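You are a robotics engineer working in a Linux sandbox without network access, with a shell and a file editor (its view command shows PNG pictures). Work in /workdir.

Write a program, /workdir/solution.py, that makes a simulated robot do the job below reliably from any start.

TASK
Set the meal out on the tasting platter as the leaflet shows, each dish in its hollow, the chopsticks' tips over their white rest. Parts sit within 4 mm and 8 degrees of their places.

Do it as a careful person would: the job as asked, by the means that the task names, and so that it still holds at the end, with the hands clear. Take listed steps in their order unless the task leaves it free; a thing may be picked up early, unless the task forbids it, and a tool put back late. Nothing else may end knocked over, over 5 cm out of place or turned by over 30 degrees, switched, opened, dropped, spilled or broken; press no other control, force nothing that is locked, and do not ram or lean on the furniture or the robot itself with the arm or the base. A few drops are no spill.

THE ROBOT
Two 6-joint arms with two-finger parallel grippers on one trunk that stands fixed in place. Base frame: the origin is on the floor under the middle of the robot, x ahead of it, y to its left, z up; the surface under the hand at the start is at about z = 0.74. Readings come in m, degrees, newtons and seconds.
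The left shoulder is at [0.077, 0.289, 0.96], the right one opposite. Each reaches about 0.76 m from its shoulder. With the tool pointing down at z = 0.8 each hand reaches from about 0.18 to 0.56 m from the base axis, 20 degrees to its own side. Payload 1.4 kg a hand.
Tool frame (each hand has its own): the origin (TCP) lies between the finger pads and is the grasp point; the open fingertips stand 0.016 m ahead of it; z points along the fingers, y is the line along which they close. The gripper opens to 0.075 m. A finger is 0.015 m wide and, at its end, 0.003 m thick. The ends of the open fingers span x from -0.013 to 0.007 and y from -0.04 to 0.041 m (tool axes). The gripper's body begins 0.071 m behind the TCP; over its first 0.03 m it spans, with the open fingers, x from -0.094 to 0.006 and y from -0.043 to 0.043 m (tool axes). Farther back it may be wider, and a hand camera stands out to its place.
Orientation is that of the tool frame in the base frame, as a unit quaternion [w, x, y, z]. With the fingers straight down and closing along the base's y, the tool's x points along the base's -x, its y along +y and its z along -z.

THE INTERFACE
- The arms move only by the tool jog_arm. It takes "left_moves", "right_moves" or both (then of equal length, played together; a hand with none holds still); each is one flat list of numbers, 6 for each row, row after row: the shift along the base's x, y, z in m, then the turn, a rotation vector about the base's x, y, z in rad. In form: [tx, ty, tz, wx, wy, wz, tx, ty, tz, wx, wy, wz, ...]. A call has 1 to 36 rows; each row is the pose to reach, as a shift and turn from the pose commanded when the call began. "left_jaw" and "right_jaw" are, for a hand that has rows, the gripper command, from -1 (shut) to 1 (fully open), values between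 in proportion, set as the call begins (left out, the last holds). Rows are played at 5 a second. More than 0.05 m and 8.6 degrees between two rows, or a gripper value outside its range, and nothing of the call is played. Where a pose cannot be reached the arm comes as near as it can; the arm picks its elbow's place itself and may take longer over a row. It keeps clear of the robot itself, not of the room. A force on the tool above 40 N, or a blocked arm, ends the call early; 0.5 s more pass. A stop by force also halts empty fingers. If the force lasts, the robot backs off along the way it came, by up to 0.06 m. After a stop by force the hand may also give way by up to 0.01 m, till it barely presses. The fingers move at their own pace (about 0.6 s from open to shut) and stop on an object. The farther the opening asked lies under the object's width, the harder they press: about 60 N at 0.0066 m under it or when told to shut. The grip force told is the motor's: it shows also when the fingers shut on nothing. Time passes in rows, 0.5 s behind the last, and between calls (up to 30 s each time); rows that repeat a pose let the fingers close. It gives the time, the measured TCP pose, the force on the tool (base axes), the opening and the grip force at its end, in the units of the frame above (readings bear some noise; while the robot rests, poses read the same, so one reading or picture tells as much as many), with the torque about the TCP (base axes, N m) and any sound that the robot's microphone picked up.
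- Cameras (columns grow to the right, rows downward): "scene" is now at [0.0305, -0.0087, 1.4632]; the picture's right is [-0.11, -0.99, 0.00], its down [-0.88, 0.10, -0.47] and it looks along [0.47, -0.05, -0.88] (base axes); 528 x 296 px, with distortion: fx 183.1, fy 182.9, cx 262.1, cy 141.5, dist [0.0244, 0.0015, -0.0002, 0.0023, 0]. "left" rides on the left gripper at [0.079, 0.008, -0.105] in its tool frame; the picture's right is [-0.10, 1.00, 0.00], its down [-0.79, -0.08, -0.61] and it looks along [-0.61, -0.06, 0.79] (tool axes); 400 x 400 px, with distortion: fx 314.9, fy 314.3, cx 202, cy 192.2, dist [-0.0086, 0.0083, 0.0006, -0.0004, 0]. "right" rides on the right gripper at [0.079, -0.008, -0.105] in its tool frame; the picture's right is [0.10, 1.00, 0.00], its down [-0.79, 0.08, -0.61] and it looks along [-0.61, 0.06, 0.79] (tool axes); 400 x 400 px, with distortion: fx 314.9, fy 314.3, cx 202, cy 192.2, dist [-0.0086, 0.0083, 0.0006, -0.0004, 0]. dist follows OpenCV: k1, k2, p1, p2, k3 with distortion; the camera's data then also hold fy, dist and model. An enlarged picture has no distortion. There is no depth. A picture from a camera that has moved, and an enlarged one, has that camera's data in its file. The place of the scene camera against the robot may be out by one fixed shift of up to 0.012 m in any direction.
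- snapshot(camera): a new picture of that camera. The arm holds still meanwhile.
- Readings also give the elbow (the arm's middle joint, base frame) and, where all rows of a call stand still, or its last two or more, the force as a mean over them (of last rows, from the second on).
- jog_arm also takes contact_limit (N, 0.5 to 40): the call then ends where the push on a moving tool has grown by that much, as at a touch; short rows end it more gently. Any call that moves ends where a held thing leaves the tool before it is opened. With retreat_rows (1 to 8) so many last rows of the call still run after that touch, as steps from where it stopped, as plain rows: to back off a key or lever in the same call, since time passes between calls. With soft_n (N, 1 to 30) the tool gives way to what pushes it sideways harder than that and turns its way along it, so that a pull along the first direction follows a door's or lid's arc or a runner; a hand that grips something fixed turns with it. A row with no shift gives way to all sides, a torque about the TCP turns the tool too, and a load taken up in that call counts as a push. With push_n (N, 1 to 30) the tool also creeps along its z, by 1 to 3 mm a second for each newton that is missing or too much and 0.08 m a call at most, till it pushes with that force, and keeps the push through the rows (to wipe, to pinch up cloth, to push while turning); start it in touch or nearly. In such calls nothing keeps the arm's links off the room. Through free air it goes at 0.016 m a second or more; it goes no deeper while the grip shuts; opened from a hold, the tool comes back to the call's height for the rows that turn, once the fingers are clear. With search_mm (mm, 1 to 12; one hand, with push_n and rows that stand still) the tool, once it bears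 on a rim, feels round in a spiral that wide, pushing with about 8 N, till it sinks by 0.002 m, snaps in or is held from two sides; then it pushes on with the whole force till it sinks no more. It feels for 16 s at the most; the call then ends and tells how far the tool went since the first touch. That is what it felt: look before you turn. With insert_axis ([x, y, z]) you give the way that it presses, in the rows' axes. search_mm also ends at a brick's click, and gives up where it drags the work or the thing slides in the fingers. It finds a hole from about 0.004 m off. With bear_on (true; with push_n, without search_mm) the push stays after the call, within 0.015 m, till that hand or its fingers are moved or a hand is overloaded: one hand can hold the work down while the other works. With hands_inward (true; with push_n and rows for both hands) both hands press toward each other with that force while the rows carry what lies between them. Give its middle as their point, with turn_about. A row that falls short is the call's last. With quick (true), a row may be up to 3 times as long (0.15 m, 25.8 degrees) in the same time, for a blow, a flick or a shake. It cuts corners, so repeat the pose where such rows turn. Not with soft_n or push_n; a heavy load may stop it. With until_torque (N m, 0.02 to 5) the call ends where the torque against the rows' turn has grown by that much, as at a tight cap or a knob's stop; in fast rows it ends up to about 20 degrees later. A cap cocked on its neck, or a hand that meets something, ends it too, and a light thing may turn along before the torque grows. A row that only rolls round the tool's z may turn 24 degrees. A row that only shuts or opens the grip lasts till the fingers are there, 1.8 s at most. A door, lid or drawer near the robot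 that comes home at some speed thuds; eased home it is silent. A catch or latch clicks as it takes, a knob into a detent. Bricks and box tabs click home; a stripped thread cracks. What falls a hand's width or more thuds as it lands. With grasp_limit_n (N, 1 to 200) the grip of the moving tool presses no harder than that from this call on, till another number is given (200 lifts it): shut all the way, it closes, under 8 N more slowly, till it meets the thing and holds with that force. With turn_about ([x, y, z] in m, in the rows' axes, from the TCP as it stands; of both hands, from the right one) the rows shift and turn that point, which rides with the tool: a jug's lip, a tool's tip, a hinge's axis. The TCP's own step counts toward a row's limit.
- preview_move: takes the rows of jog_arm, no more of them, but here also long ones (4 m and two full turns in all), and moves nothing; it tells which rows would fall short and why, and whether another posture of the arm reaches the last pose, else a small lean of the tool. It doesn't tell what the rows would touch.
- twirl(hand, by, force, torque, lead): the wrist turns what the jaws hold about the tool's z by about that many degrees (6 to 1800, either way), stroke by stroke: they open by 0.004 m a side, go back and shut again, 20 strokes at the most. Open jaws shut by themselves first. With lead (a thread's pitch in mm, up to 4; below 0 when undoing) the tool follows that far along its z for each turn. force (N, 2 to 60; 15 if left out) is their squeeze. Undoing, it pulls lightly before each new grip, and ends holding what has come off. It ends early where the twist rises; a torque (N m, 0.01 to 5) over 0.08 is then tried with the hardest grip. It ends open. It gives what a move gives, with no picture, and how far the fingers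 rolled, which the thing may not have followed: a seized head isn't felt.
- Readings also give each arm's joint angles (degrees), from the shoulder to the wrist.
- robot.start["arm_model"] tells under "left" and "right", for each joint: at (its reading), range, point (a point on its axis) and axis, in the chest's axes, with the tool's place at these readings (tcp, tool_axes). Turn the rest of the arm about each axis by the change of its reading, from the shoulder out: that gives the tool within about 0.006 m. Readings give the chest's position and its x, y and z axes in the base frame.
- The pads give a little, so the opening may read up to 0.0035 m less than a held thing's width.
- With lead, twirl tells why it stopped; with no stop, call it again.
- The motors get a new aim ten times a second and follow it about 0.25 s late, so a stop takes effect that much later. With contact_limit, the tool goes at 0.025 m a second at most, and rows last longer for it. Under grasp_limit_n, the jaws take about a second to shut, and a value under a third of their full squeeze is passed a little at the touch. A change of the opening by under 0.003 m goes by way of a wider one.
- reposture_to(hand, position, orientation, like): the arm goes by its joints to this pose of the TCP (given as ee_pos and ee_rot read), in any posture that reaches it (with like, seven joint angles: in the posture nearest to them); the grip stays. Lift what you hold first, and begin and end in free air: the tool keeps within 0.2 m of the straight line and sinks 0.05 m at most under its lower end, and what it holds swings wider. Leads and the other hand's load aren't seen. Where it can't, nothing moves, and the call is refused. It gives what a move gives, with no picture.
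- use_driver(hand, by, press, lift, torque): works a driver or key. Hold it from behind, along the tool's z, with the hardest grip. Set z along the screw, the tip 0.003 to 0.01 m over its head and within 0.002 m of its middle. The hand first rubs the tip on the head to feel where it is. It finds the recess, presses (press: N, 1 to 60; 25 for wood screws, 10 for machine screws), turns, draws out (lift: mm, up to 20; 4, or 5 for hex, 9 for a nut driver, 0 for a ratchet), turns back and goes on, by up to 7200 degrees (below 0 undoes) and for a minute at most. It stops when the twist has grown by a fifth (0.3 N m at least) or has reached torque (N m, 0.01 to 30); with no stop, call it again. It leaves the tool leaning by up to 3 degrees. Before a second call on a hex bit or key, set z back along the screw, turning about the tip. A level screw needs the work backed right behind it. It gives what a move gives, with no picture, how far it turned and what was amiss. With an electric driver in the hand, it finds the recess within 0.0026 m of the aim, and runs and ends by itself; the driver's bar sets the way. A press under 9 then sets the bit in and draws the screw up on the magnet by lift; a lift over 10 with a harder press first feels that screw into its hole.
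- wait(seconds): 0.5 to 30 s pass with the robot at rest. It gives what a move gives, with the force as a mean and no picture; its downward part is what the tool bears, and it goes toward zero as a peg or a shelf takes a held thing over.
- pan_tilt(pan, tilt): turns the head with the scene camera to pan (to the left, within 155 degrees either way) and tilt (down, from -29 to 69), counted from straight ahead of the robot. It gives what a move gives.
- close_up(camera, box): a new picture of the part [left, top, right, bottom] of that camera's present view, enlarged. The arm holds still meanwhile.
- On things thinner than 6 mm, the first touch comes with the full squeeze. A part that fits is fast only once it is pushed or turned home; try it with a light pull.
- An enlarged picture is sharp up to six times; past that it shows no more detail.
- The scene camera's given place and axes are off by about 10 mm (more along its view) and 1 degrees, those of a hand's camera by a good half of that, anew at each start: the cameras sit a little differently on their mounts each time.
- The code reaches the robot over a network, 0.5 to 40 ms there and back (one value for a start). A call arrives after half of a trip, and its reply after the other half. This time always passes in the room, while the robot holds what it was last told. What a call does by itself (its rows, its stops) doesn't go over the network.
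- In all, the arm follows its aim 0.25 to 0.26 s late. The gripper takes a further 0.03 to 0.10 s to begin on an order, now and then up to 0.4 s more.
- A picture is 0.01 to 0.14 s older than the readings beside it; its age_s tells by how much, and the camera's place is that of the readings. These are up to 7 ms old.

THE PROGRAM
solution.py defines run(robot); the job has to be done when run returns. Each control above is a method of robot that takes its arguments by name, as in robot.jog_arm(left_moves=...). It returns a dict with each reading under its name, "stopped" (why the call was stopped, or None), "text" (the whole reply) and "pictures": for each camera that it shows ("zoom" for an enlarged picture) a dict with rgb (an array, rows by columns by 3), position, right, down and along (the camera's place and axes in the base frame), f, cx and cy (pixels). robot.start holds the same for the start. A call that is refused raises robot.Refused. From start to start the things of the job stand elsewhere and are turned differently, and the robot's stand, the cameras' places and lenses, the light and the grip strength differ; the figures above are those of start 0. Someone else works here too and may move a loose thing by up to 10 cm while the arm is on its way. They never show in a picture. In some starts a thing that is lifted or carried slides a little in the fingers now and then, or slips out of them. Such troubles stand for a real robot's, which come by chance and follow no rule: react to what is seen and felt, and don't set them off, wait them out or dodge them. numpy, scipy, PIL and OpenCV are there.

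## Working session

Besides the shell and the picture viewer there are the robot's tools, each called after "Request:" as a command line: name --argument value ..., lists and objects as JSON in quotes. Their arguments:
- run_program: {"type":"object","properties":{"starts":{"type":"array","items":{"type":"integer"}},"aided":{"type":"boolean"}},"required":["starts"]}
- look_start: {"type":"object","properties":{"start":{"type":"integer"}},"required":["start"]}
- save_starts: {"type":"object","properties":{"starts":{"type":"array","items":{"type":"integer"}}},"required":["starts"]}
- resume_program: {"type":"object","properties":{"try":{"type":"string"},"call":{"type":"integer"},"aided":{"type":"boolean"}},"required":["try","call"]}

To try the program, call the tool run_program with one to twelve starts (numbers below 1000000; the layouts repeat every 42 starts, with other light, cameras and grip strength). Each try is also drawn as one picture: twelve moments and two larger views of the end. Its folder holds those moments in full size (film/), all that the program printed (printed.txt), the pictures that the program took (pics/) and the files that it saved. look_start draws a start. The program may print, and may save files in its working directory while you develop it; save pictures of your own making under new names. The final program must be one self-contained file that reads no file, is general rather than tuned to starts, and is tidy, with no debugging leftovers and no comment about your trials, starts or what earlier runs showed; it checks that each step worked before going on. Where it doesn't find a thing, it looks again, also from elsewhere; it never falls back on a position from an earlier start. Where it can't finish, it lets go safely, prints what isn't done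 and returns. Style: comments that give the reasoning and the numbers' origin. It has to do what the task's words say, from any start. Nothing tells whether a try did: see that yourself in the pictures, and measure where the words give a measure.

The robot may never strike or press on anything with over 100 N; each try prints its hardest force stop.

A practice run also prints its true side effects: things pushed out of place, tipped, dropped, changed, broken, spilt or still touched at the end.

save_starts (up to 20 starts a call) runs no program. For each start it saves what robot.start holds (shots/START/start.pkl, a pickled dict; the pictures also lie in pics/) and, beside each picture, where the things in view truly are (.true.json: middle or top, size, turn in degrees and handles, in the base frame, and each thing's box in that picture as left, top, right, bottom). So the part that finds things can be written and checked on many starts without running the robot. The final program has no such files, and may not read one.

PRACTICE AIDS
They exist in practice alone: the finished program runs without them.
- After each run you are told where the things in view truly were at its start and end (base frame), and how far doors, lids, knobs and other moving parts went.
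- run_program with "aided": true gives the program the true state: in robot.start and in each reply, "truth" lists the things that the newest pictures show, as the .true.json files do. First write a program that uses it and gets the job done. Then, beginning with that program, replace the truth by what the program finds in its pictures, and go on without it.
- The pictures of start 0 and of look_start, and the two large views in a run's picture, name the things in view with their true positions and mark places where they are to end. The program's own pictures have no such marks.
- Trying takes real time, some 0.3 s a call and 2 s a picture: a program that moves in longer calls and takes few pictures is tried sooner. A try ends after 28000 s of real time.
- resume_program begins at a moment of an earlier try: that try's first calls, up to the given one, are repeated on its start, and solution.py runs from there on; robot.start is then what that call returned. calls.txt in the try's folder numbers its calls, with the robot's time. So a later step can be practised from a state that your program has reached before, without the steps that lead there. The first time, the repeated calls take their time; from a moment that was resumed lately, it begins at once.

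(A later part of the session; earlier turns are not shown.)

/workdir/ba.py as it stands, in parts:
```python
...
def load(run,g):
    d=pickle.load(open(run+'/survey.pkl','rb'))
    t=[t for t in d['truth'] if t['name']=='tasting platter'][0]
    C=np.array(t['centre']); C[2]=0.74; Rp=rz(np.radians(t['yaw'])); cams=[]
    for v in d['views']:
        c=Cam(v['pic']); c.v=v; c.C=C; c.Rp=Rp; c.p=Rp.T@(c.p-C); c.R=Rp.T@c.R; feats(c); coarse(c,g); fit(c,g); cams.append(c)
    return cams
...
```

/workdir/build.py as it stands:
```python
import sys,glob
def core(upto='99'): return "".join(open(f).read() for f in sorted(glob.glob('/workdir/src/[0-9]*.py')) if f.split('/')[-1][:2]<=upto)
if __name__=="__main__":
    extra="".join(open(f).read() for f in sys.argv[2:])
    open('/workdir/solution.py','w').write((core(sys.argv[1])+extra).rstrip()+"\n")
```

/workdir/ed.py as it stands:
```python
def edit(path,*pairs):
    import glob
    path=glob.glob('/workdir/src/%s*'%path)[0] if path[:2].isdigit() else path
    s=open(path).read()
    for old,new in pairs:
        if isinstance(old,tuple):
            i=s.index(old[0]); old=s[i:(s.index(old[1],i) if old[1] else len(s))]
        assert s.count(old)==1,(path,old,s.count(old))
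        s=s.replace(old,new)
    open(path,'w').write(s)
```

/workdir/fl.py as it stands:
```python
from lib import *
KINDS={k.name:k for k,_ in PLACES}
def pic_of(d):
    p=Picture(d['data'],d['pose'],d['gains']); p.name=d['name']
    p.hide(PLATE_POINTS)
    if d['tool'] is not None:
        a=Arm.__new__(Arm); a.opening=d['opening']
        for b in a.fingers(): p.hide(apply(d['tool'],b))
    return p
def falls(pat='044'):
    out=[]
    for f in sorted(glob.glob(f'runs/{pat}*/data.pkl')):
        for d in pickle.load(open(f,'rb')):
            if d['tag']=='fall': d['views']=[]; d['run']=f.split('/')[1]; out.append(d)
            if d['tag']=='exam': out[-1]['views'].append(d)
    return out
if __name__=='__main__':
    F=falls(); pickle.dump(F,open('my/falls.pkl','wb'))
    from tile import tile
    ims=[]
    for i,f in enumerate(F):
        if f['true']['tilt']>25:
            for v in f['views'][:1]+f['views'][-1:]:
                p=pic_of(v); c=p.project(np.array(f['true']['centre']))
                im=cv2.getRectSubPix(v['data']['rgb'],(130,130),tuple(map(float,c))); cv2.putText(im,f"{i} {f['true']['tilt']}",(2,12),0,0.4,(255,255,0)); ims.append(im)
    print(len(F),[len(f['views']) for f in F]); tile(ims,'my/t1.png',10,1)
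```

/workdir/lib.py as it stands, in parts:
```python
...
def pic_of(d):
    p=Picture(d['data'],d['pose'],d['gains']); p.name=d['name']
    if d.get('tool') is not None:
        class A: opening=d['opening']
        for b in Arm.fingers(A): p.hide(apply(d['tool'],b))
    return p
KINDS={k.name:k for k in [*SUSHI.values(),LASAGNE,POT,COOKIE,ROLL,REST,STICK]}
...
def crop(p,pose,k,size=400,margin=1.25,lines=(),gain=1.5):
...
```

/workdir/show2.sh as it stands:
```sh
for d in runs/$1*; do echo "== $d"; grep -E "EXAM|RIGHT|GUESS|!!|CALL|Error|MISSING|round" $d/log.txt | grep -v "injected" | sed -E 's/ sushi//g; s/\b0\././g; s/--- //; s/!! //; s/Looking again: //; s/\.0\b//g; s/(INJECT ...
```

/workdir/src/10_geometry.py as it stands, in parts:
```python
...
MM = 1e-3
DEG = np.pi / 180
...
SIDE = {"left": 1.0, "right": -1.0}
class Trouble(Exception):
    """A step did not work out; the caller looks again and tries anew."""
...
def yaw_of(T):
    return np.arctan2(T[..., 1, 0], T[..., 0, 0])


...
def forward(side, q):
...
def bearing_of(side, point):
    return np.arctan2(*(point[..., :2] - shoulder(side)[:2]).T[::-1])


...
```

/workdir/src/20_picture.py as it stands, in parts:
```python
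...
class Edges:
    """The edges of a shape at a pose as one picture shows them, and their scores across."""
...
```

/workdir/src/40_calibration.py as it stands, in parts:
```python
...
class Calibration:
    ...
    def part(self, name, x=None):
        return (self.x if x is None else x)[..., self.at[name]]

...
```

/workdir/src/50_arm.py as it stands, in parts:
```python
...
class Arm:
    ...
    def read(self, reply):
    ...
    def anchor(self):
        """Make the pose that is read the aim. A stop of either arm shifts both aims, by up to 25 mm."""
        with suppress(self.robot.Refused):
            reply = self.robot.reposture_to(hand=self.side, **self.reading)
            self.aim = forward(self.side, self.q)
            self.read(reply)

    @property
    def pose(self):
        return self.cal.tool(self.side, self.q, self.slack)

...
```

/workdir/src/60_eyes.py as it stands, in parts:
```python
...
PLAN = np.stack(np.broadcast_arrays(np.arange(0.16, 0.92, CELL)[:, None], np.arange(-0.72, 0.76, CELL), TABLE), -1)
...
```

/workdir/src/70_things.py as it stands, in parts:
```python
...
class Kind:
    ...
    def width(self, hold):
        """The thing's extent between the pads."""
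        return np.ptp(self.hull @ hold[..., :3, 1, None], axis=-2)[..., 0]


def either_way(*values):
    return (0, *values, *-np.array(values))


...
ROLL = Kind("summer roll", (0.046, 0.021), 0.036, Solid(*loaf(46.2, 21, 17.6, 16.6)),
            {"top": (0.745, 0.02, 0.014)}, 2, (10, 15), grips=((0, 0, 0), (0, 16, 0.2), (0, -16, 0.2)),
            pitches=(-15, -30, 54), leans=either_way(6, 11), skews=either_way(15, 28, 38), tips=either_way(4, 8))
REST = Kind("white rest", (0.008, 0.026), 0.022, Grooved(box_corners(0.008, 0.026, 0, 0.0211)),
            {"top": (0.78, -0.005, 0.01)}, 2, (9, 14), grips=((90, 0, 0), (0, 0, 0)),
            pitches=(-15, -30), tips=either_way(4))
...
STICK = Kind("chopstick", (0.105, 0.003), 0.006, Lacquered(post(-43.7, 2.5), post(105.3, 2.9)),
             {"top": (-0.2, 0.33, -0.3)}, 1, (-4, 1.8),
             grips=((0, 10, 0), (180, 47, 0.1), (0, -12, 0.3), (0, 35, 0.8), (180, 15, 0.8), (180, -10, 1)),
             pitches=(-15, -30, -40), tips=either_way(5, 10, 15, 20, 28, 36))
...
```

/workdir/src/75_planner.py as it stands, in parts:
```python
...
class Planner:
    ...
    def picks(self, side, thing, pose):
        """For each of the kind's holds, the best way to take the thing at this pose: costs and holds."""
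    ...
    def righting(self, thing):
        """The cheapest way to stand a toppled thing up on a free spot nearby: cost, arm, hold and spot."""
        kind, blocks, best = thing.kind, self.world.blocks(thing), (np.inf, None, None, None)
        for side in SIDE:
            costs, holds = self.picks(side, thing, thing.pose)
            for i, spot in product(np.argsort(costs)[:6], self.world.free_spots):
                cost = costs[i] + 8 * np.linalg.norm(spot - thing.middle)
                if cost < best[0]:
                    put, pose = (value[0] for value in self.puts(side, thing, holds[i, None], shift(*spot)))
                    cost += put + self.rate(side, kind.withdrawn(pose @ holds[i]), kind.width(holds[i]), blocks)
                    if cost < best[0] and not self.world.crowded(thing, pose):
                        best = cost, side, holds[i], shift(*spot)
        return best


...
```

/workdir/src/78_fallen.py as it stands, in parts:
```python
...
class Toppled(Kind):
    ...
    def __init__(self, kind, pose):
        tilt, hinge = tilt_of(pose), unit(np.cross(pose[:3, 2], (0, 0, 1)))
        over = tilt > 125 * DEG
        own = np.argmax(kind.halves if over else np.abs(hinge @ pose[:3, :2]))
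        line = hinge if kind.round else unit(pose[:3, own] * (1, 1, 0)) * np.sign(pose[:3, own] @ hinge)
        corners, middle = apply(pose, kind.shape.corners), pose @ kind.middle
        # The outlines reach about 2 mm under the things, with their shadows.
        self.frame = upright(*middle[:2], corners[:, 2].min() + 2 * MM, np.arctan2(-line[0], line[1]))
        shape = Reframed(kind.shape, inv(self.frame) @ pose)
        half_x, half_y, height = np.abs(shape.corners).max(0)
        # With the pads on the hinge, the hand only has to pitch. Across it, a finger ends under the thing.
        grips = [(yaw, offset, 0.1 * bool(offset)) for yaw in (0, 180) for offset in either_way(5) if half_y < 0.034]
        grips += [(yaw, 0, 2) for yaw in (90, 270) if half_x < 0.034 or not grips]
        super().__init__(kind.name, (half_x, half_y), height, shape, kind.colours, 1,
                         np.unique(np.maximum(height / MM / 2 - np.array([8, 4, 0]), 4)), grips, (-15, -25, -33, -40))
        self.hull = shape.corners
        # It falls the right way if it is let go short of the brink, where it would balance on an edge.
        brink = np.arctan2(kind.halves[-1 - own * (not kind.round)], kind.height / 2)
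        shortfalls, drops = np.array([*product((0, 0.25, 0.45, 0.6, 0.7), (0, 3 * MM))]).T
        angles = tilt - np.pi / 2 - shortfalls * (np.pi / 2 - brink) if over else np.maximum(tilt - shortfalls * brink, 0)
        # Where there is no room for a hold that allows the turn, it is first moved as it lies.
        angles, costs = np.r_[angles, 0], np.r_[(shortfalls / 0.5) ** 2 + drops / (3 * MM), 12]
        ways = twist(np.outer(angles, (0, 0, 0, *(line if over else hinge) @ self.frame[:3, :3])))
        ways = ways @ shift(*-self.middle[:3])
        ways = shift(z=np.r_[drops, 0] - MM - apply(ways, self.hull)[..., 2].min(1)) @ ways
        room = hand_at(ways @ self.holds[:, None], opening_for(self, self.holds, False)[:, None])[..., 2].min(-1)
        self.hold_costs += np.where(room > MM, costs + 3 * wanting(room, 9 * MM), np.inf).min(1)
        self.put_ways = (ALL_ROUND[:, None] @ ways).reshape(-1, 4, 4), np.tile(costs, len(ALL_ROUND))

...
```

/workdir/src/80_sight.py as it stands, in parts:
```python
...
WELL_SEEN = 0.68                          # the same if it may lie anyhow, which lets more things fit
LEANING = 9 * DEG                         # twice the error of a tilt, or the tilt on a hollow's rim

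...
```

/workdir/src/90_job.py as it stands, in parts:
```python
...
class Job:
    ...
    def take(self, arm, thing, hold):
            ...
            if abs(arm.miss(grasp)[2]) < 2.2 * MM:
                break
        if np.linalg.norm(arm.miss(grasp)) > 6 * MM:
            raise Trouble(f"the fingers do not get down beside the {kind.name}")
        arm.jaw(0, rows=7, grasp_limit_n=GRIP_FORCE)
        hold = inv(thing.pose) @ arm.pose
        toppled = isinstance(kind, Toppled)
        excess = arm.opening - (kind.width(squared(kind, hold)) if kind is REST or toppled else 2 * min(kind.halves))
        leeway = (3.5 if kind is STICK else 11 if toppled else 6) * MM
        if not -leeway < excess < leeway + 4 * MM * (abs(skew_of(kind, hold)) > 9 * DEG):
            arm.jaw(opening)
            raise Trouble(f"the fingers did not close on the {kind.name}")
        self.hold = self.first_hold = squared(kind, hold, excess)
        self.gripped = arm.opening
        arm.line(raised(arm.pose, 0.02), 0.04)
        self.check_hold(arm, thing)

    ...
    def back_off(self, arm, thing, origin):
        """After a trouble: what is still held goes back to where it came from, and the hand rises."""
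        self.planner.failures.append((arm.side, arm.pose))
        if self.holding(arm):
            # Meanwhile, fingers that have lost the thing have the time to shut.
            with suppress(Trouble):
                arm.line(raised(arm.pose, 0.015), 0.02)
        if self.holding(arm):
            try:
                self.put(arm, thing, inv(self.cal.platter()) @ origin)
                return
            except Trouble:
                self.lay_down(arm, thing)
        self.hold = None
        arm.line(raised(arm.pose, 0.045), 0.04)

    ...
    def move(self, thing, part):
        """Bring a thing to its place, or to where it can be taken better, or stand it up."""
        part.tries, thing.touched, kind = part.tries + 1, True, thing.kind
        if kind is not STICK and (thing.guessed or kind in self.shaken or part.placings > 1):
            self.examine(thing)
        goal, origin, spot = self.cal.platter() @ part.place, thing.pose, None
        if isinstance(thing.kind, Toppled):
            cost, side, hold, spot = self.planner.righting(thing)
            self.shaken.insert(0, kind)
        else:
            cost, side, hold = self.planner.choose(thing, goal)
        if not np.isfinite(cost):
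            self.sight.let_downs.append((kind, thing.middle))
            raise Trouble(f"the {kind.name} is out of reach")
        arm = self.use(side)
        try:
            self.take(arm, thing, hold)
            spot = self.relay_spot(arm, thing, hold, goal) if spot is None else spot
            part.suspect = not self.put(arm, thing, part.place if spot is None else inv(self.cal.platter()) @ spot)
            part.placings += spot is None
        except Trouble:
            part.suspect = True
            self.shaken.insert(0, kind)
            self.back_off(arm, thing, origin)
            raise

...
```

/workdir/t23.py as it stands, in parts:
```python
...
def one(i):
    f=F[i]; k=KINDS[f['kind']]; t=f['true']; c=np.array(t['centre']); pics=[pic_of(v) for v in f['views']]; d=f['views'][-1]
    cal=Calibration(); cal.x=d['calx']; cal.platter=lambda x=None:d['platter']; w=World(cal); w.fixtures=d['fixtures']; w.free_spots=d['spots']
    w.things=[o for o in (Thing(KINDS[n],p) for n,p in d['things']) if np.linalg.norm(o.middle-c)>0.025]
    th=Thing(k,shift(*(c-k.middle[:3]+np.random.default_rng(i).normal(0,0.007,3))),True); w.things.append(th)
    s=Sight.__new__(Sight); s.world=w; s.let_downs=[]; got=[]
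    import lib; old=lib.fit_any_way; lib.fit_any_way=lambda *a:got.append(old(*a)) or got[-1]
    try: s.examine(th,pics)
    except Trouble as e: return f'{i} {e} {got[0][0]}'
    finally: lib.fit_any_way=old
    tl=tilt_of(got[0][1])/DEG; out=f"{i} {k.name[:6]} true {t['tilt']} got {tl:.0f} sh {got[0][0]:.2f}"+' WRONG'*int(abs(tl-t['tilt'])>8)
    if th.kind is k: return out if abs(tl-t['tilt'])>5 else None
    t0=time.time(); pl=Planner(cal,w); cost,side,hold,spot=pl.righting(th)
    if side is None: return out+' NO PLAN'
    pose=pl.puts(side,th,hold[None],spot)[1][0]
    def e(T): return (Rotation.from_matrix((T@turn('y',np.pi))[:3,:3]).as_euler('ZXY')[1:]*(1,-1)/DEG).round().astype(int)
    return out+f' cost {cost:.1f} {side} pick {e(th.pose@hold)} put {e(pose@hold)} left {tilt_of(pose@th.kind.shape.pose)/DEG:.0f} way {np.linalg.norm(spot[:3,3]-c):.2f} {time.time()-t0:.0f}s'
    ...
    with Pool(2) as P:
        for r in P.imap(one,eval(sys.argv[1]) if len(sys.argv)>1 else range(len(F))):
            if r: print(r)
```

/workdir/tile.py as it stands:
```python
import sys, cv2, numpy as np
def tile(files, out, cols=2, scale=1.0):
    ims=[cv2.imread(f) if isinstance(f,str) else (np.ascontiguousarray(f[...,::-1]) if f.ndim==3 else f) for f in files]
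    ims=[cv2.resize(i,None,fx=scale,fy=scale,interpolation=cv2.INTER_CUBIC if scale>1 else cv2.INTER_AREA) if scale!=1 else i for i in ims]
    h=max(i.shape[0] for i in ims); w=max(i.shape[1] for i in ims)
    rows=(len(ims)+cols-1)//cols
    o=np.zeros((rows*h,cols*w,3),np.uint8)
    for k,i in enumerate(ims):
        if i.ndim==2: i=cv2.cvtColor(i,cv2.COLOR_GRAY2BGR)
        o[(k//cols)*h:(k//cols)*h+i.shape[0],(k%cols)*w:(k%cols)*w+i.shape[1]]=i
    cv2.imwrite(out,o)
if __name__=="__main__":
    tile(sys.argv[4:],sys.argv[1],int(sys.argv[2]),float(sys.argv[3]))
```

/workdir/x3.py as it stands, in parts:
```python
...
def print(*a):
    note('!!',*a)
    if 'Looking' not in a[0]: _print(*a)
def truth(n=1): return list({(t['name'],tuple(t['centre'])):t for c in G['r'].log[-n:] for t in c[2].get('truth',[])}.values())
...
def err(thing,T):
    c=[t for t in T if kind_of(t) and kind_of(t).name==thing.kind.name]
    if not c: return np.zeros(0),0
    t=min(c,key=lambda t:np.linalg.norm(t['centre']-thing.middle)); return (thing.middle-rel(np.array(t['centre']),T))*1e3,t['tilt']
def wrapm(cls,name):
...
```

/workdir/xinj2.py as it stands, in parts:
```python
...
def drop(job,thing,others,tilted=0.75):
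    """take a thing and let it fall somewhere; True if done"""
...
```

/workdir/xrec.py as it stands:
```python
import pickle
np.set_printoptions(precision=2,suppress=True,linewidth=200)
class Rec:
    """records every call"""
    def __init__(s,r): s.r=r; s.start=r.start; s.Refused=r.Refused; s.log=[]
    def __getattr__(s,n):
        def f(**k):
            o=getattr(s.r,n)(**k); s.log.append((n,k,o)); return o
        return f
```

```bash
cd /workdir; cat xinj.py; cat > /tmp/e1.py <<'E'
from ed import edit
edit('50',('''        self.read(reply)
        self.aim = forward(self.side, self.q) if reply["stopped"] else aims[-1]
        return reply["stopped"]
''','''        self.read(reply)
        stopped = reply["stopped"] or "would meet the robot" in reply["text"] and "it would meet the robot"
        self.aim = forward(self.side, self.q) if stopped else aims[-1]
        return stopped
'''))
edit('75',('''                cost = costs[i] + 8 * np.linalg.norm(spot - thing.middle)
''','''                # Close to the robot, its plate hides a thing from most sides.
                cost = costs[i] + 8 * np.linalg.norm(spot - thing.middle) + 20 * max(0.32 - spot[0], 0)
'''))
edit('78',('''        shortfalls, drops = np.array([*product((0, 0.25, 0.45, 0.6, 0.7), (0, 3 * MM))]).T
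        angles = tilt - np.pi / 2 - shortfalls * (np.pi / 2 - brink) if over else np.maximum(tilt - shortfalls * brink, 0)
''','''        full, brink = (tilt - np.pi / 2, np.pi / 2 - brink) if over else (tilt, brink)
        shortfalls, drops = np.array([*product((0, 0.25, 0.45, 0.6, 0.7), (0, 3 * MM, 7 * MM))]).T
        angles = np.maximum(full - shortfalls * brink, 0)
'''))
edit('80',("LEANING = 9 * DEG                         # twice the error of a tilt, or the tilt on a hollow's rim","LEANING = 14 * DEG                        # a lesser tilt may be an error, and is no bar to the usual holds"))
edit('90',('''        leeway = (3.5 if kind is STICK else 11 if toppled else 6) * MM
''','''        # A leaning thing may swing round between the pads.
        leeway = 0.4 * kind.width(hold) if toppled else (3.5 if kind is STICK else 6) * MM
'''),('''        self.planner.failures.append((arm.side, arm.pose))
''',''),('''            self.shaken.insert(0, kind)
            self.back_off''','''            self.shaken.insert(0, kind)
            self.planner.failures.append((side, origin @ hold if self.hold is None else arm.pose))
            self.back_off'''))
E
PYTHONPATH=. python3 /tmp/e1.py
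cat > t26.py <<'E'
from fl import *
F=pickle.load(open('my/falls.pkl','rb'))[:63]
for f in sorted(glob.glob('runs/04[5-9]*/data.pkl')+glob.glob('runs/05*/data.pkl')):
    last=None
    for d in pickle.load(open(f,'rb')):
        if d['tag']=='fall' and d['true']['centre']!=last and len(d['views'])>1:
            last=d['true']['centre']; d['run']=f.split('/')[1]; F.append(d)
            if d['true']['tilt']>14: print(len(F)-1,d['run'],d['call'],d['kind'],d['true']['tilt'],end=' | ')
pickle.dump(F,open('my/falls.pkl','wb'))
E
python3 t26.py
```

```text
# practice only: let go in mid-carry now and then, to try the recovery
RNG=np.random.default_rng()
@wrapm(Job,'travel')
def _(old,s,arm,pose,thing=None):
    G['drop']=thing is not None and G.get('drops',0)<3 and RNG.random()<(0.35 if thing.kind is STICK else 0.13)
    G['dropped']=thing or G.get('dropped')
    try: old(s,arm,pose,thing)
    finally: G['drop']=False
@wrapm(Arm,'follow')
def _(old,s,path,**k):
    if not G.get('drop') or len(path)<9: return old(s,path,**k)
    G['drop']=False; G['drops']=G.get('drops',0)+1; n=RNG.integers(2,len(path)-2); old(s,path[:n],**k)
    t=G['dropped']; note('!! INJECT',t.kind.name,(s.pose@inv(G['j'].hold))[:3,3]*100)
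    old(s,path[n:n+3],**{s.side+'_jaw':float(min(2*(s.opening+0.006)/FULL_OPENING-1,1))}); s.line(raised(s.pose,0.03)); s.jaw(0)
    raise Trouble('injected slip')
@wrapm(Sight,'read_table')
def _(old,s,pano,close):
    T=truth(8); old(s,pano,close)
    if G.get('drops',0)>G.get('told',0):
        G['told']=G['drops']; k=G['dropped'].kind; note('!! LANDED',*[str((t['centre'],t['tilt'])) for t in T if kind_of(t) is k])
63 046_start1 98 lasagne 74 | 67 046_start1 376 nori sushi 28 | 72 046_start1 664 white rest 90 | 75 046_start11 99 sauce pot 75 | 77 046_start11 203 lasagne 87 | 85 046_start11 687 sesame sushi 90 | 87 046_start11 790 white rest 138 | 88 046_start11 827 white rest 90 | 89 046_start4 191 summer roll 180 | 93 046_start8 126 lasagne 108 | 95 046_start8 207 sauce pot 48 | 96 046_start8 239 sauce pot 49 | 97 046_start8 271 sauce pot 49 | 98 046_start8 302 sauce pot 48 | 99 046_start8 332 sauce pot 65 | 103 046_start8 856 sesame sushi 19 | 105 046_start8 956 white rest 90 | 
```

```bash
cd /workdir; sed -i 's/else range(len(F)))/else [i for i,f in enumerate(F) if f["true"]["tilt"]>14])/' t23.py; time OMP_NUM_THREADS=1 python3 t23.py
```

```text
2 sauce  true 75 got 75 sh 0.79 cost 8.8 right pick [0 0] put [-34   0] left 41 way 0.10 3s
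8 nori s true 90 got 88 sh 0.94 cost 9.7 left pick [ 0 44] put [  0 -18] left 25 way 0.15 5s
13 sesame true 157 got 160 sh 0.84 cost 6.0 left pick [ 0 35] put [  0 -26] left 98 way 0.26 2s
14 sesame true 90 got 94 sh 0.85 cost 7.9 left pick [  0 -33] put [ 0 35] left 25 way 0.21 1s
16 cucumb true 20 got 21 sh 0.90 cost 2.9 left pick [  0 -25] put [ 0 -4] left 0 way 0.08 1s
18 nori s true 168 got 165 sh 0.85 cost 7.3 left pick [  0 -33] put [ 0 34] left 98 way 0.29 2s
19 cookie true 36 got 36 sh 0.95 cost 2.6 right pick [ 0 10] put [  0 -11] left 15 way 0.09 4s
20 summer true 58 got 52 sh 0.96 cost 10.0 right pick [0 0] put [23  0] left 30 way 0.12 3s
22 cucumb true 180 got 179 sh 0.95 cost 12.2 left pick [ 0 20] put [  0 -46] left 113 way 0.07 5s
23 sesame true 31 got 30 sh 0.93 cost 2.7 left pick [ 0 10] put [ 0 -6] left 14 way 0.07 1s
24 nori s true 23 got 23 sh 0.92 cost 2.8 left pick [ 0 28] put [0 5] left 0 way 0.14 1s
26 white  true 90 got 87 sh 0.93 cost 10.2 left pick [ 0 20] put [  0 -46] left 22 way 0.07 3s
28 sesame true 27 got 26 sh 0.86 cost 3.1 left pick [ 0 10] put [ 0 -1] left 14 way 0.06 1s
29 lasagn true 17 got 18 sh 0.95 cost 4.4 right pick [0 0] put [-3 -2] left 14 way 0.24 1s
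31 sesame true 16 got 16 sh 0.81 cost 2.8 left pick [  0 -25] put [ 0 -9] left 0 way 0.16 0s
32 nori s true 180 got 179 sh 0.83 cost 20.5 right pick [0 0] put [-66   0] left 113 way 0.10 6s
35 cucumb true 29 got 29 sh 0.91 cost 3.7 left pick [0 0] put [  0 -15] left 14 way 0.17 0s
37 cucumb true 28 got 28 sh 0.90 cost 2.9 left pick [ 0 10] put [ 0 23] left 14 way 0.07 3s
38 sesame true 91 got 93 sh 0.91 cost 15.9 right pick [  0 -15] put [ 53 -15] left 40 way 0.21 3s
43 sesame true 90 got 94 sh 0.90 cost 6.9 left pick [  0 -25] put [ 0 35] left 34 way 0.17 3s
49 summer true 20 got 15 sh 0.96 cost 2.9 right pick [ 0 10] put [ 9 -2] left 0 way 0.12 4s
52 cookie true 90 got 92 sh 0.81 cost 5.7 right pick [  0 -15] put [ 0 42] left 36 way 0.15 1s
55 nori s true 19 got 21 sh 0.87 cost 2.3 left pick [ 0 20] put [ 0 -1] left 0 way 0.20 1s
56 white  true 83 got 82 sh 0.96 cost 6.4 right pick [  0 -15] put [ 2 45] left 22 way 0.14 1s
60 cucumb true 90 got 94 sh 0.90 cost 8.2 left pick [  0 -15] put [ 0 39] left 40 way 0.12 5s
62 cucumb true 21 got 24 sh 0.95 cost 3.8 left pick [ 0 28] put [ 0 28] left 24 way 0.17 1s
63 lasagn true 74 got 70 sh 0.78 cost 3.2 left pick [  0 -40] put [-4 16] left 14 way 0.21 2s
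67 nori s true 28 got 27 sh 0.93 cost 3.3 left pick [ 0 10] put [ 0 -3] left 14 way 0.23 1s
72 white  true 90 got 79 sh 0.81 WRONG cost 6.0 left pick [ 0 28] put [  0 -35] left 16 way 0.08 5s
75 sauce  true 75 got 75 sh 0.84 cost 5.8 left pick [  0 -40] put [ 0 20] left 15 way 0.15 3s
77 lasagn true 87 got 87 sh 0.87 cost 4.3 right pick [ 0 40] put [  0 -22] left 25 way 0.14 4s
85 sesame true 90 got 88 sh 0.95 cost 3.7 left pick [ 0 44] put [  0 -18] left 25 way 0.08 7s
87 white  true 138 got 136 sh 1.00 cost 7.8 left pick [0 0] put [  0 -22] left 114 way 0.25 4s
88 white  true 90 got 91 sh 0.85 cost 5.8 right pick [  0 -40] put [ 0 35] left 16 way 0.07 10s
89 summer true 180 got 175 sh 0.99 NO PLAN
93 lasagn true 108 got 110 sh 0.83 cost 6.7 right pick [  0 -40] put [ 0 36] left 34 way 0.21 2s
95 sauce  true 48 got 47 sh 0.80 cost 12.6 right pick [ 0 20] put [-20  20] left 27 way 0.34 2s
96 sauce  true 49 got 48 sh 0.79 cost 12.8 right pick [ 0 20] put [-22  20] left 27 way 0.34 2s
97 sauce  true 49 got 48 sh 0.79 cost 12.6 right pick [ 0 20] put [-22  20] left 27 way 0.34 2s
98 sauce  true 48 got 47 sh 0.79 cost 13.8 right pick [ 0 28] put [-21  28] left 27 way 0.35 2s
99 sauce  true 65 got 64 sh 0.78 NO PLAN
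103 sesame true 19 got 18 sh 0.88 cost 1.7 left pick [ 0 10] put [0 6] left 14 way 0.07 0s
105 white  true 90 got 87 sh 0.93 cost 5.1 right pick [ 0 40] put [  0 -31] left 16 way 0.12 5s
real	2m5.274s
user	3m59.059s
sys	0m0.970s
```

```bash
cd /workdir; cat > /tmp/e2.py <<'E'
from ed import edit
edit('t23.py',("    if side is None: return out+' NO PLAN'","    if side is None: return out+' NO PLAN'+str([np.sort(pl.picks(s,th,th.pose)[0])[:3] for s in SIDE])+str(np.sort(th.kind.hold_costs)[:40:4])+str((yaw_of(th.pose)-bearing_of('right',th.middle))/DEG)"))
E
PYTHONPATH=. python3 /tmp/e2.py; OMP_NUM_THREADS=1 python3 t23.py "[89,99]"
```

```text
89 summer true 180 got 175 sh 0.99 NO PLAN[array([inf, inf, inf]), array([inf, inf, inf])][ 8.58  9.39  9.53  9.7  10.17 10.57 10.64 10.78 10.95 11.09]161.61867648277337
99 sauce  true 65 got 64 sh 0.78 NO PLAN[array([inf, inf, inf]), array([inf, inf, inf])][0.17 0.31 0.38 0.44 0.58 0.72 0.87 0.97 1.01 1.2 ]104.60190702640024
```

```bash
cd /workdir; cat > /tmp/e2.py <<'E'
from ed import edit
edit('78',(('''        grips = [(yaw, offset''','''        self.hull = shape.corners'''),'''        long = half_y > 0.034
        grips = [(yaw, offset, 0.1 * bool(offset)) for yaw in (0, 180) for offset in either_way(5) if not long]
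        grips += [(yaw, 0, 2) for yaw in (90, 270) if half_x < 0.034 or long]
        super().__init__(kind.name, (half_x, half_y), height, shape, kind.colours, 1,
                         np.unique(np.maximum(height / MM / 2 - np.array([8, 4, 0]), 4)), grips, (-15, -25, -33, -40),
                         leans=either_way(10) if long else (0,), skews=either_way(15, 28) if long else (0,))
'''))
E
PYTHONPATH=. python3 /tmp/e2.py; OMP_NUM_THREADS=1 python3 t23.py "[89,20,49]"
sed -n '1,/^NEAR/p' xinj2.py > xinj3.py; cat >> xinj3.py <<'E'
TOPPLE=(ROLL,)
@wrapm(Job,'__init__')
def _(old,s,robot):
    old(s,robot); s.steps=[[p for p in step if p.kind in TOPPLE+(REST,STICK)] for step in s.steps]; s.steps=[x for x in s.steps if x]
@wrapm(Sight,'read_table')
def _(old,s,pano,close):
    G['T']=truth(8); old(s,pano,close)
@wrapm(Job,'move')
def _(old,s,thing,part):
    part.inj=getattr(part,'inj',0)+10*(err(thing,G['T'])[1]>40)
    if thing.kind in TOPPLE and part.inj<4 and err(thing,G['T'])[1]<10:
        part.inj+=1; part.suspect=True; s.shaken.insert(0,thing.kind)
        drop(s,thing,[t.middle for t in s.world.things if t is not thing],True); raise Trouble('injected')
    old(s,thing,part)
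E
sed -e 's/(0.35 if thing.kind is STICK else 0.13)/(0.7 if thing.kind is STICK else 0)/' xinj.py >> xinj3.py
python3 build.py 90 xrec.py x3.py xinj3.py; python3 -c "import solution"
```

```text
89 summer true 180 got 175 sh 0.99 cost 21.1 right pick [-10  20] put [-67  20] left 118 way 0.25 4s
20 summer true 58 got 52 sh 0.96 cost 8.4 right pick [10  0] put [33  0] left 30 way 0.12 4s
49 summer true 20 got 15 sh 0.96 cost 2.9 right pick [ 0 10] put [ 9 -2] left 0 way 0.12 5s
```

Request:
run_program --starts '[2,3,5,6]' --aided true

```text
start 2: the program ran to its end; ended at 1001 s after 553 calls; force stops 0; side effects: none; picture: runs/047_start2/film.png
truly, at the start (base frame, m): tasting platter middle [0.555, -0.003, 0.76], turned -90.0 degrees; nori sushi piece middle [0.578, 0.252, 0.752], turned 102.0 degrees; cucumber sushi piece middle [0.351, 0.428, 0.752], turned -158.0 degrees; sesame sushi piece middle [0.482, 0.239, 0.756], turned -83.0 degrees; sesame sushi piece middle [0.417, 0.243, 0.756], turned -93.0 degrees; nori sushi piece middle [0.703, 0.325, 0.752], turned -53.0 degrees; cucumber sushi piece middle [0.375, 0.344, 0.756], turned 96.0 degrees; lasagne square middle [0.478, -0.357, 0.762], turned -89.0 degrees; peanut sauce pot middle [0.568, -0.467, 0.756], turned 26.0 degrees; mint summer roll middle [0.507, -0.248, 0.762], turned 159.0 degrees; small cookie sandwich middle [0.387, -0.373, 0.757], turned 25.0 degrees; chopstick rest middle [0.346, -0.179, 0.751], turned 115.0 degrees; red chopstick middle [0.316, 0.055, 0.761], turned -85.0 degrees; red chopstick middle [0.339, 0.057, 0.761], turned -85.0 degrees; sushi tray middle [0.417, 0.288, 0.745], turned -95.0 degrees; takeaway tray middle [0.535, -0.312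, 0.745], turned -92.0 degrees
truly, at the end (base frame, m): tasting platter middle [0.555, -0.003, 0.76], turned -90.0 degrees; nori sushi piece middle [0.578, 0.252, 0.752], turned 102.0 degrees; cucumber sushi piece middle [0.351, 0.428, 0.752], turned -158.0 degrees; sesame sushi piece middle [0.482, 0.239, 0.756], turned -83.0 degrees; sesame sushi piece middle [0.417, 0.243, 0.756], turned -93.0 degrees; nori sushi piece middle [0.703, 0.325, 0.752], turned -53.0 degrees; cucumber sushi piece middle [0.375, 0.344, 0.756], turned 96.0 degrees; lasagne square middle [0.478, -0.357, 0.762], turned -89.0 degrees; peanut sauce pot middle [0.568, -0.467, 0.756], turned 26.0 degrees; mint summer roll middle [0.621, -0.039, 0.777], turned 91.0 degrees; small cookie sandwich middle [0.387, -0.373, 0.757], turned 25.0 degrees; chopstick rest middle [0.468, 0.036, 0.77], turned 90.0 degrees; red chopstick middle [0.482, -0.003, 0.78], turned -90.0 degrees; red chopstick middle [0.456, -0.005, 0.78], turned -90.0 degrees; sushi tray middle [0.417, 0.288, 0.745], turned -95.0 degrees
The meal is set out.

start 3: the program ran to its end; ended at 690 s after 422 calls; force stops 0; side effects: none; picture: runs/047_start3/film.png
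truly, at the start (base frame, m): tasting platter middle [0.489, -0.007, 0.76], turned -93.0 degrees; nori sushi piece middle [0.447, 0.479, 0.752], turned -106.0 degrees; cucumber sushi piece middle [0.291, 0.432, 0.752], turned 8.0 degrees; sesame sushi piece middle [0.537, 0.439, 0.752], turned -179.0 degrees; sesame sushi piece middle [0.366, 0.31, 0.756], turned -27.0 degrees; nori sushi piece middle [0.613, 0.292, 0.752], turned 6.0 degrees; cucumber sushi piece middle [0.65, 0.395, 0.752], turned -53.0 degrees; lasagne square middle [0.359, -0.449, 0.758], turned 99.0 degrees; peanut sauce pot middle [0.471, -0.488, 0.756], turned 150.0 degrees; mint summer roll middle [0.603, -0.267, 0.759], turned 131.0 degrees; small cookie sandwich middle [0.474, -0.343, 0.761], turned 177.0 degrees; chopstick rest middle [0.32, -0.103, 0.751], turned -27.0 degrees; red chopstick middle [0.292, 0.077, 0.761], turned -94.0 degrees; red chopstick middle [0.316, 0.076, 0.761], turned -94.0 degrees; takeaway tray middle [0.448, -0.322, 0.745], turned -91.0 degrees; sushi tray middle [0.435, 0.298, 0.745], turned -88.0 degrees
truly, at the end (base frame, m): tasting platter middle [0.489, -0.007, 0.76], turned -93.0 degrees; nori sushi piece middle [0.447, 0.479, 0.752], turned -106.0 degrees; cucumber sushi piece middle [0.291, 0.432, 0.752], turned 8.0 degrees; sesame sushi piece middle [0.537, 0.439, 0.752], turned -179.0 degrees; sesame sushi piece middle [0.366, 0.31, 0.756], turned -27.0 degrees; nori sushi piece middle [0.613, 0.292, 0.752], turned 6.0 degrees; cucumber sushi piece middle [0.65, 0.395, 0.752], turned -53.0 degrees; lasagne square middle [0.359, -0.449, 0.758], turned 99.0 degrees; peanut sauce pot middle [0.471, -0.488, 0.756], turned 150.0 degrees; mint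 summer roll middle [0.554, -0.046, 0.777], turned 87.0 degrees; small cookie sandwich middle [0.474, -0.343, 0.761], turned 177.0 degrees; chopstick rest middle [0.405, 0.038, 0.77], turned 87.0 degrees; red chopstick middle [0.391, -0.001, 0.78], turned -93.0 degrees; red chopstick middle [0.416, -0.005, 0.78], turned -93.0 degrees; sushi tray middle [0.435, 0.298, 0.745], turned -88.0 degrees; takeaway tray middle [0.449, -0.323, 0.745], turned -91.0 degrees
The meal is set out.

start 5: the program ran to its end; ended at 723 s after 414 calls; force stops 0; side effects: none; picture: runs/047_start5/film.png
truly, at the start (base frame, m): tasting platter middle [0.501, 0.004, 0.76], turned -91.0 degrees; cucumber sushi piece middle [0.44, 0.43, 0.752], turned 73.0 degrees; sesame sushi piece middle [0.599, 0.234, 0.752], turned 20.0 degrees; sesame sushi piece middle [0.367, 0.41, 0.752], turned 177.0 degrees; cucumber sushi piece middle [0.294, 0.226, 0.752], turned 81.0 degrees; lasagne square middle [0.271, -0.4, 0.758], turned 60.0 degrees; peanut sauce pot middle [0.531, -0.349, 0.76], turned -166.0 degrees; mint summer roll middle [0.685, -0.265, 0.758], turned -125.0 degrees; small cookie sandwich middle [0.262, -0.23, 0.757], turned -16.0 degrees; chopstick rest middle [0.257, -0.09, 0.751], turned 160.0 degrees; red chopstick middle [0.277, 0.062, 0.761], turned -69.0 degrees; red chopstick middle [0.299, 0.07, 0.761], turned -69.0 degrees; chopstick holder middle [0.294, 0.052, 0.751], turned -69.0 degrees; sushi tray middle [0.45, 0.31, 0.745], turned -90.0 degrees; takeaway tray middle [0.45, -0.325, 0.745], turned -90.0 degrees
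truly, at the end (base frame, m): tasting platter middle [0.501, 0.004, 0.76], turned -91.0 degrees; nori sushi piece middle [0.638, 0.314, 0.752], turned 56.0 degrees; cucumber sushi piece middle [0.44, 0.43, 0.752], turned 73.0 degrees; sesame sushi piece middle [0.599, 0.234, 0.752], turned 20.0 degrees; sesame sushi piece middle [0.367, 0.41, 0.752], turned 177.0 degrees; nori sushi piece middle [0.501, 0.273, 0.756], turned -68.0 degrees; cucumber sushi piece middle [0.294, 0.226, 0.752], turned 81.0 degrees; lasagne square middle [0.271, -0.4, 0.758], turned 60.0 degrees; peanut sauce pot middle [0.531, -0.349, 0.76], turned -166.0 degrees; mint summer roll middle [0.566, -0.033, 0.777], turned 88.0 degrees; small cookie sandwich middle [0.262, -0.23, 0.757], turned -16.0 degrees; chopstick rest middle [0.415, 0.045, 0.77], turned 89.0 degrees; red chopstick middle [0.403, 0.007, 0.78], turned -92.0 degrees; red chopstick middle [0.427, 0.006, 0.78], turned -91.0 degrees; sushi tray middle [0.45, 0.31, 0.745], turned -90.0 degrees; takeaway tray middle [0.45, -0.325, 0.745], turned -90.0 degrees
The meal is set out.

start 6: the program ran to its end; ended at 753 s after 502 calls; force stops 0; side effects: none; picture: runs/047_start6/film.png
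truly, at the start (base frame, m): tasting platter middle [0.429, -0.051, 0.76], turned -93.0 degrees; nori sushi piece middle [0.227, 0.191, 0.752], turned -120.0 degrees; cucumber sushi piece middle [0.271, 0.387, 0.752], turned 137.0 degrees; sesame sushi piece middle [0.456, 0.388, 0.752], turned -85.0 degrees; sesame sushi piece middle [0.379, 0.19, 0.756], turned -5.0 degrees; cucumber sushi piece middle [0.456, 0.248, 0.756], turned 17.0 degrees; lasagne square middle [0.553, -0.416, 0.758], turned 34.0 degrees; peanut sauce pot middle [0.433, -0.444, 0.76], turned 73.0 degrees; mint summer roll middle [0.421, -0.335, 0.762], turned 72.0 degrees; small cookie sandwich middle [0.65, -0.291, 0.757], turned 165.0 degrees; chopstick rest middle [0.216, -0.441, 0.751], turned 168.0 degrees; red chopstick middle [0.23, 0.042, 0.761], turned -96.0 degrees; red chopstick middle [0.254, 0.04, 0.761], turned -96.0 degrees; takeaway tray middle [0.4, -0.375, 0.745], turned -90.0 degrees; chopstick holder middle [0.24, 0.026, 0.751], turned -96.0 degrees; sushi tray middle [0.407, 0.24, 0.745], turned -92.0 degrees
truly, at the end (base frame, m): tasting platter middle [0.429, -0.051, 0.76], turned -93.0 degrees; nori sushi piece middle [0.227, 0.191, 0.752], turned -120.0 degrees; cucumber sushi piece middle [0.271, 0.387, 0.752], turned 137.0 degrees; sesame sushi piece middle [0.456, 0.388, 0.752], turned -85.0 degrees; sesame sushi piece middle [0.379, 0.19, 0.756], turned -5.0 degrees; nori sushi piece middle [0.625, 0.323, 0.752], turned 177.0 degrees; cucumber sushi piece middle [0.456, 0.248, 0.756], turned 17.0 degrees; lasagne square middle [0.553, -0.416, 0.758], turned 34.0 degrees; peanut sauce pot middle [0.437, -0.436, 0.76], turned 69.0 degrees; mint summer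 roll middle [0.495, -0.088, 0.777], turned -92.0 degrees; small cookie sandwich middle [0.65, -0.291, 0.757], turned 165.0 degrees; chopstick rest middle [0.344, -0.006, 0.77], turned -93.0 degrees; red chopstick middle [0.354, -0.047, 0.78], turned -93.0 degrees; red chopstick middle [0.331, -0.046, 0.78], turned -93.0 degrees; sushi tray middle [0.407, 0.24, 0.745], turned -92.0 degrees; takeaway tray middle [0.4, -0.38, 0.745], turned -91.0 degrees
The meal is set out.
```

```bash
cd /workdir; sh show2.sh 047 900
```

```text
== runs/047_start2

74 INJECT summer roll  | 97 EXAM summer roll [63.2 -33.4] 4 .99 [-1.3 .9 -.2] tilt 9 true 11 | 
151 INJECT summer roll  | 
179 INJECT summer roll  | 202 EXAM summer roll [66.9 1.3] 4 .82 [-.5 -1.5 -.2] tilt 178 true 180 | 202 RIGHT 20.94 left [10 48] [-49.7 48] left 119 | 240 EXAM summer roll [38.5 -11.2] 4 .99 [1.4 1.2 -.6] tilt 133 true 126 | 240 RIGHT 5.27 right [10 ] [-22.6 ] left 100 | 285 EXAM summer roll [34.9 -24] 4 .95 [.2 2.6 -2] tilt 92 true 90 | 285 RIGHT 13.30 right [10 ] [-47.8 -] left 35 | 330 EXAM summer roll [31.5 -32.3] 4 .96 [1.1 1.2 -.6] tilt 4 true 0 | 364 EXAM summer roll [31.9 -43.2] 4 .96 [1.2 .8 -1.2] tilt 4 true 0 | 
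431 INJECT chopstick  | 446 LANDED ([.418, .009, .743], 0) ([.339, .057, .761], 0) | 514 the fingers do not get down beside the chopstick | 
553 The meal is set out. | 

== runs/047_start3

75 INJECT summer roll  | 98 EXAM summer roll [33.4 -37.3] 4 .96 [1.3 .4 -1.3] tilt 18 true 19 | 98 RIGHT 1.94 right [ ] [.2 -.9] left 17 | 
136 INJECT summer roll  | 
164 INJECT summer roll  | 
191 INJECT summer roll  | 214 EXAM summer roll [41.2 15.2] 4 .92 [-.6 -1 -.4] tilt 3 true 0 | 256 EXAM summer roll [55.5 -4.9] 4 .92 [-1.1 -.4 -.2] tilt 0 true 0 | 
349 INJECT chopstick  | 365 survey chopst [1 .3 -3.8] 90 MISSING chopstick | 365 LANDED ([.391, -.001, .78], 0) ([.402, .012, .784], 90) | round.. 370 round chopstick [.4 -.9 -.1] | 
382 INJECT chopstick  | 397 LANDED ([.391, -.001, .78], 0) ([.415, .005, .78], 180) | 
422 The meal is set out. | 

== runs/047_start5

75 INJECT summer roll  | 102 drop failed the right arm was stopped: stopped in row 3 (right hand): the held thing left the tool; the commanded pose is now the measured one | 103 the right arm was stopped: stopped in row 1 (right hand): the held thing left the tool; the commanded pose is now the measured one | 124 EXAM summer roll [49.1 8.5] 4 .93 [1.6 -.1 -1.4] tilt 93 true 90 | 124 RIGHT 16.18 left [10 -15] [-48.4 -15] left 35 | 163 EXAM summer roll [62.4 38.7] 4 .96 [1 -1.5 -1.8] tilt 88 true 90 | 163 RIGHT 16.66 left [-10 28] [-63.2 28] left 35 | 204 EXAM summer roll [57.2 44] 4 .27 [-88.3 -26.2 -16.8] tilt 151 true 0 | 208 the summer roll is not where it was | 228 EXAM summer roll [66.4 44.7] 4 .96 [-.4 -1.3 -.7] tilt 1 true 0 | 276 EXAM summer roll [56.8 -3.4] 4 .90 [.4 .1 -.3] tilt 1 true 0 | 
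372 INJECT chopstick  | 387 LANDED ([.403, .007, .78], 0) ([.343, .03, .743], 0) | 
414 The meal is set out. | CALL 102 stopped in row 3 (right hand): the held thing left the tool; the commanded pose is now the measured one | CALL 103 stopped in row 1 (right hand): the held thing left the tool; the commanded pose is now the measured one | 

== runs/047_start6

74 INJECT summer roll  | 97 EXAM summer roll [37.2 -28.3] 4 .97 [2.4 .1 -] tilt 10 true 12 | 
153 INJECT summer roll  | 
180 INJECT summer roll  | 203 EXAM summer roll [43.5 -49.2] 4 .99 [4 1.1 -2.1] tilt 10 true 11 | 209 the summer roll is not where it was | 229 EXAM summer roll [43.5 -49.2] 4 .99 [4 .9 -2] tilt 11 true 11 | 235 the summer roll is not where it was | 246 survey MISSING summer roll | 246 GUESSED summer roll [22.9 -31.2 -6] 11 | 255 EXAM summer roll [45.2 -52.4] 4 .90 [4 1.5 -3] tilt 8 true 11 | 261 the summer roll is not where it was | 272 survey MISSING summer roll | 272 GUESSED summer roll [22.9 -31.2 -6] 11 | 281 EXAM summer roll [45.2 -52.4] 4 .91 [4.3 1.5 -3.3] tilt 12 true 11 | 326 the right arm was stopped: stopped in row 3 (right hand): the held thing left the tool; the commanded pose is now the measured one | 337 survey MISSING white rest | 337 GUESSED white rest [13.9 -232.1 3] 90 | 346 EXAM white rest [26 -66.8] 4 .52 [6 -252.8 5.8] tilt 18 true 90 | 346 the white rest is not whe
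502 The meal is set out. | CALL 324 stopped in row 3 (right hand): the held thing left the tool; the commanded pose is now the measured one | 
```

```bash
cd /workdir; awk '$1>=203 && $1<=420' runs/047_start6/log.txt | cut -c1-140 | grep -v held | head -60; cat > t27.py <<'E'
from lib import *
run,calls=sys.argv[1],eval(sys.argv[2])
D=load(run); ims=[]
for d in D:
    if d['tag'] in('locate','held') and d['call'] in calls:
        p=pic_of(d); k=KINDS[d['kind']]; e=Edges(k.shape,d['guess'],p,1)
        ims.append(crop(p,d['guess'],k,330,1.5,[(e.pixels,(255,0,0))]))
tile(ims,'my/t1.png',4,1)
E
python3 t27.py 047_start6 "range(200,290)"
```

```text
203 --- EXAM summer roll [43.5 -49.2] 4 0.99 [4.0 1.1 -2.1] tilt 10 true 11
203 --- summer roll [43.5 -49.2] 0.71 right tilt 10
206  loc 0.59 [3.6 2.9 -5.9]
208  loc 0.48 [3.6 2.9 -5.9]
208  back_off open 58.80 [44.0 -49.9 79.9]
209 !! Looking again: the summer roll is not where it was
220 survey summer [5.5 0.6 -6.0] 11
229 --- EXAM summer roll [43.5 -49.2] 4 0.99 [4.0 0.9 -2.0] tilt 11 true 11
229 --- summer roll [43.5 -49.2] 2.90 right tilt 0
232  loc 0.59 [2.1 1.1 -6.4]
234  loc 0.51 [2.1 1.1 -6.4]
234  back_off open 58.70 [44.2 -50.3 80.0]
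235 !! Looking again: the summer roll is not where it was
246 survey MISSING summer roll
246 --- GUESSED summer roll [22.9 -31.2 -6.0] 11
255 --- EXAM summer roll [45.2 -52.4] 4 0.90 [4.0 1.5 -3.0] tilt 8 true 11
255 --- summer roll [43.3 -49.1] 4.11 right tilt 35
258  loc 0.60 [-0.4 6.8 -3.2]
260  loc 0.45 [-0.4 6.8 -3.2]
260  back_off open 57.70 [43.2 -49.2 79.8]
261 !! Looking again: the summer roll is not where it was
272 survey MISSING summer roll
272 --- GUESSED summer roll [22.9 -31.2 -6.0] 11
281 --- EXAM summer roll [45.2 -52.4] 4 0.91 [4.3 1.5 -3.3] tilt 12 true 11
281 --- summer roll [43.3 -49.1] 4.57 right tilt 16
284  loc 0.74 [2.1 2.7 -2.1]
287  loc 0.65 [1.5 4.3 -1.5]
302  down [1.0 0.5 0.1] F 0.80 tilt 9
313   => seen [1.5 2.4 -0.0] 0d true [1.5 1.7 0.0] tilt 0
313 --- white rest [23.0 -43.1] 1.68 right tilt 15
316  loc 0.84 [3.6 0.4 -0.4]
318  loc 0.91 [4.7 -0.5 -1.3]
324  back_off open 33.80 [23.0 -43.3 80.6]
337 survey MISSING white rest
337 --- GUESSED white rest [13.9 -232.1 3.0] 90
346 --- EXAM white rest [26.0 -66.8] 4 0.52 [6.0 -252.8 5.8] tilt 18 true 90
346 !! Looking again: the white rest is not where it seemed to be
357 survey MISSING white rest
357 --- GUESSED white rest [10.0 19.9 3.0] 90
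362 --- EXAM white rest [25.6 -41.6] 2 0.83 [4.9 0.1 -4.7] tilt 103 true 90
362 --- RIGHT 18.80 right [0.0 -25.0] [-1.4 52.3] left 25
365  loc 0.91 [5.0 -1.2 -3.5]
367  loc 0.70 [7.2 -2.1 -3.0]
373  RELAY/BACK [25.6 -17.6 74.0]
379  down [0.2 -0.2 0.3] F 1.60 tilt 51
391   => seen [-100.9 -187.1 -19.0] 1d true [-103.1 -182.1 -19.0] tilt 0
396 --- EXAM white rest [25.3 -18.5] 2 0.98 [2.3 -0.9 -0.0] tilt 1 true 0
396 --- white rest [25.3 -18.5] 0.53 right tilt 0
399  loc 0.98 [2.3 -1.6 0.2]
401  loc 0.96 [3.4 -0.7 -0.5]
412  down [-0.5 0.4 0.4] F 1.50 tilt 0
```

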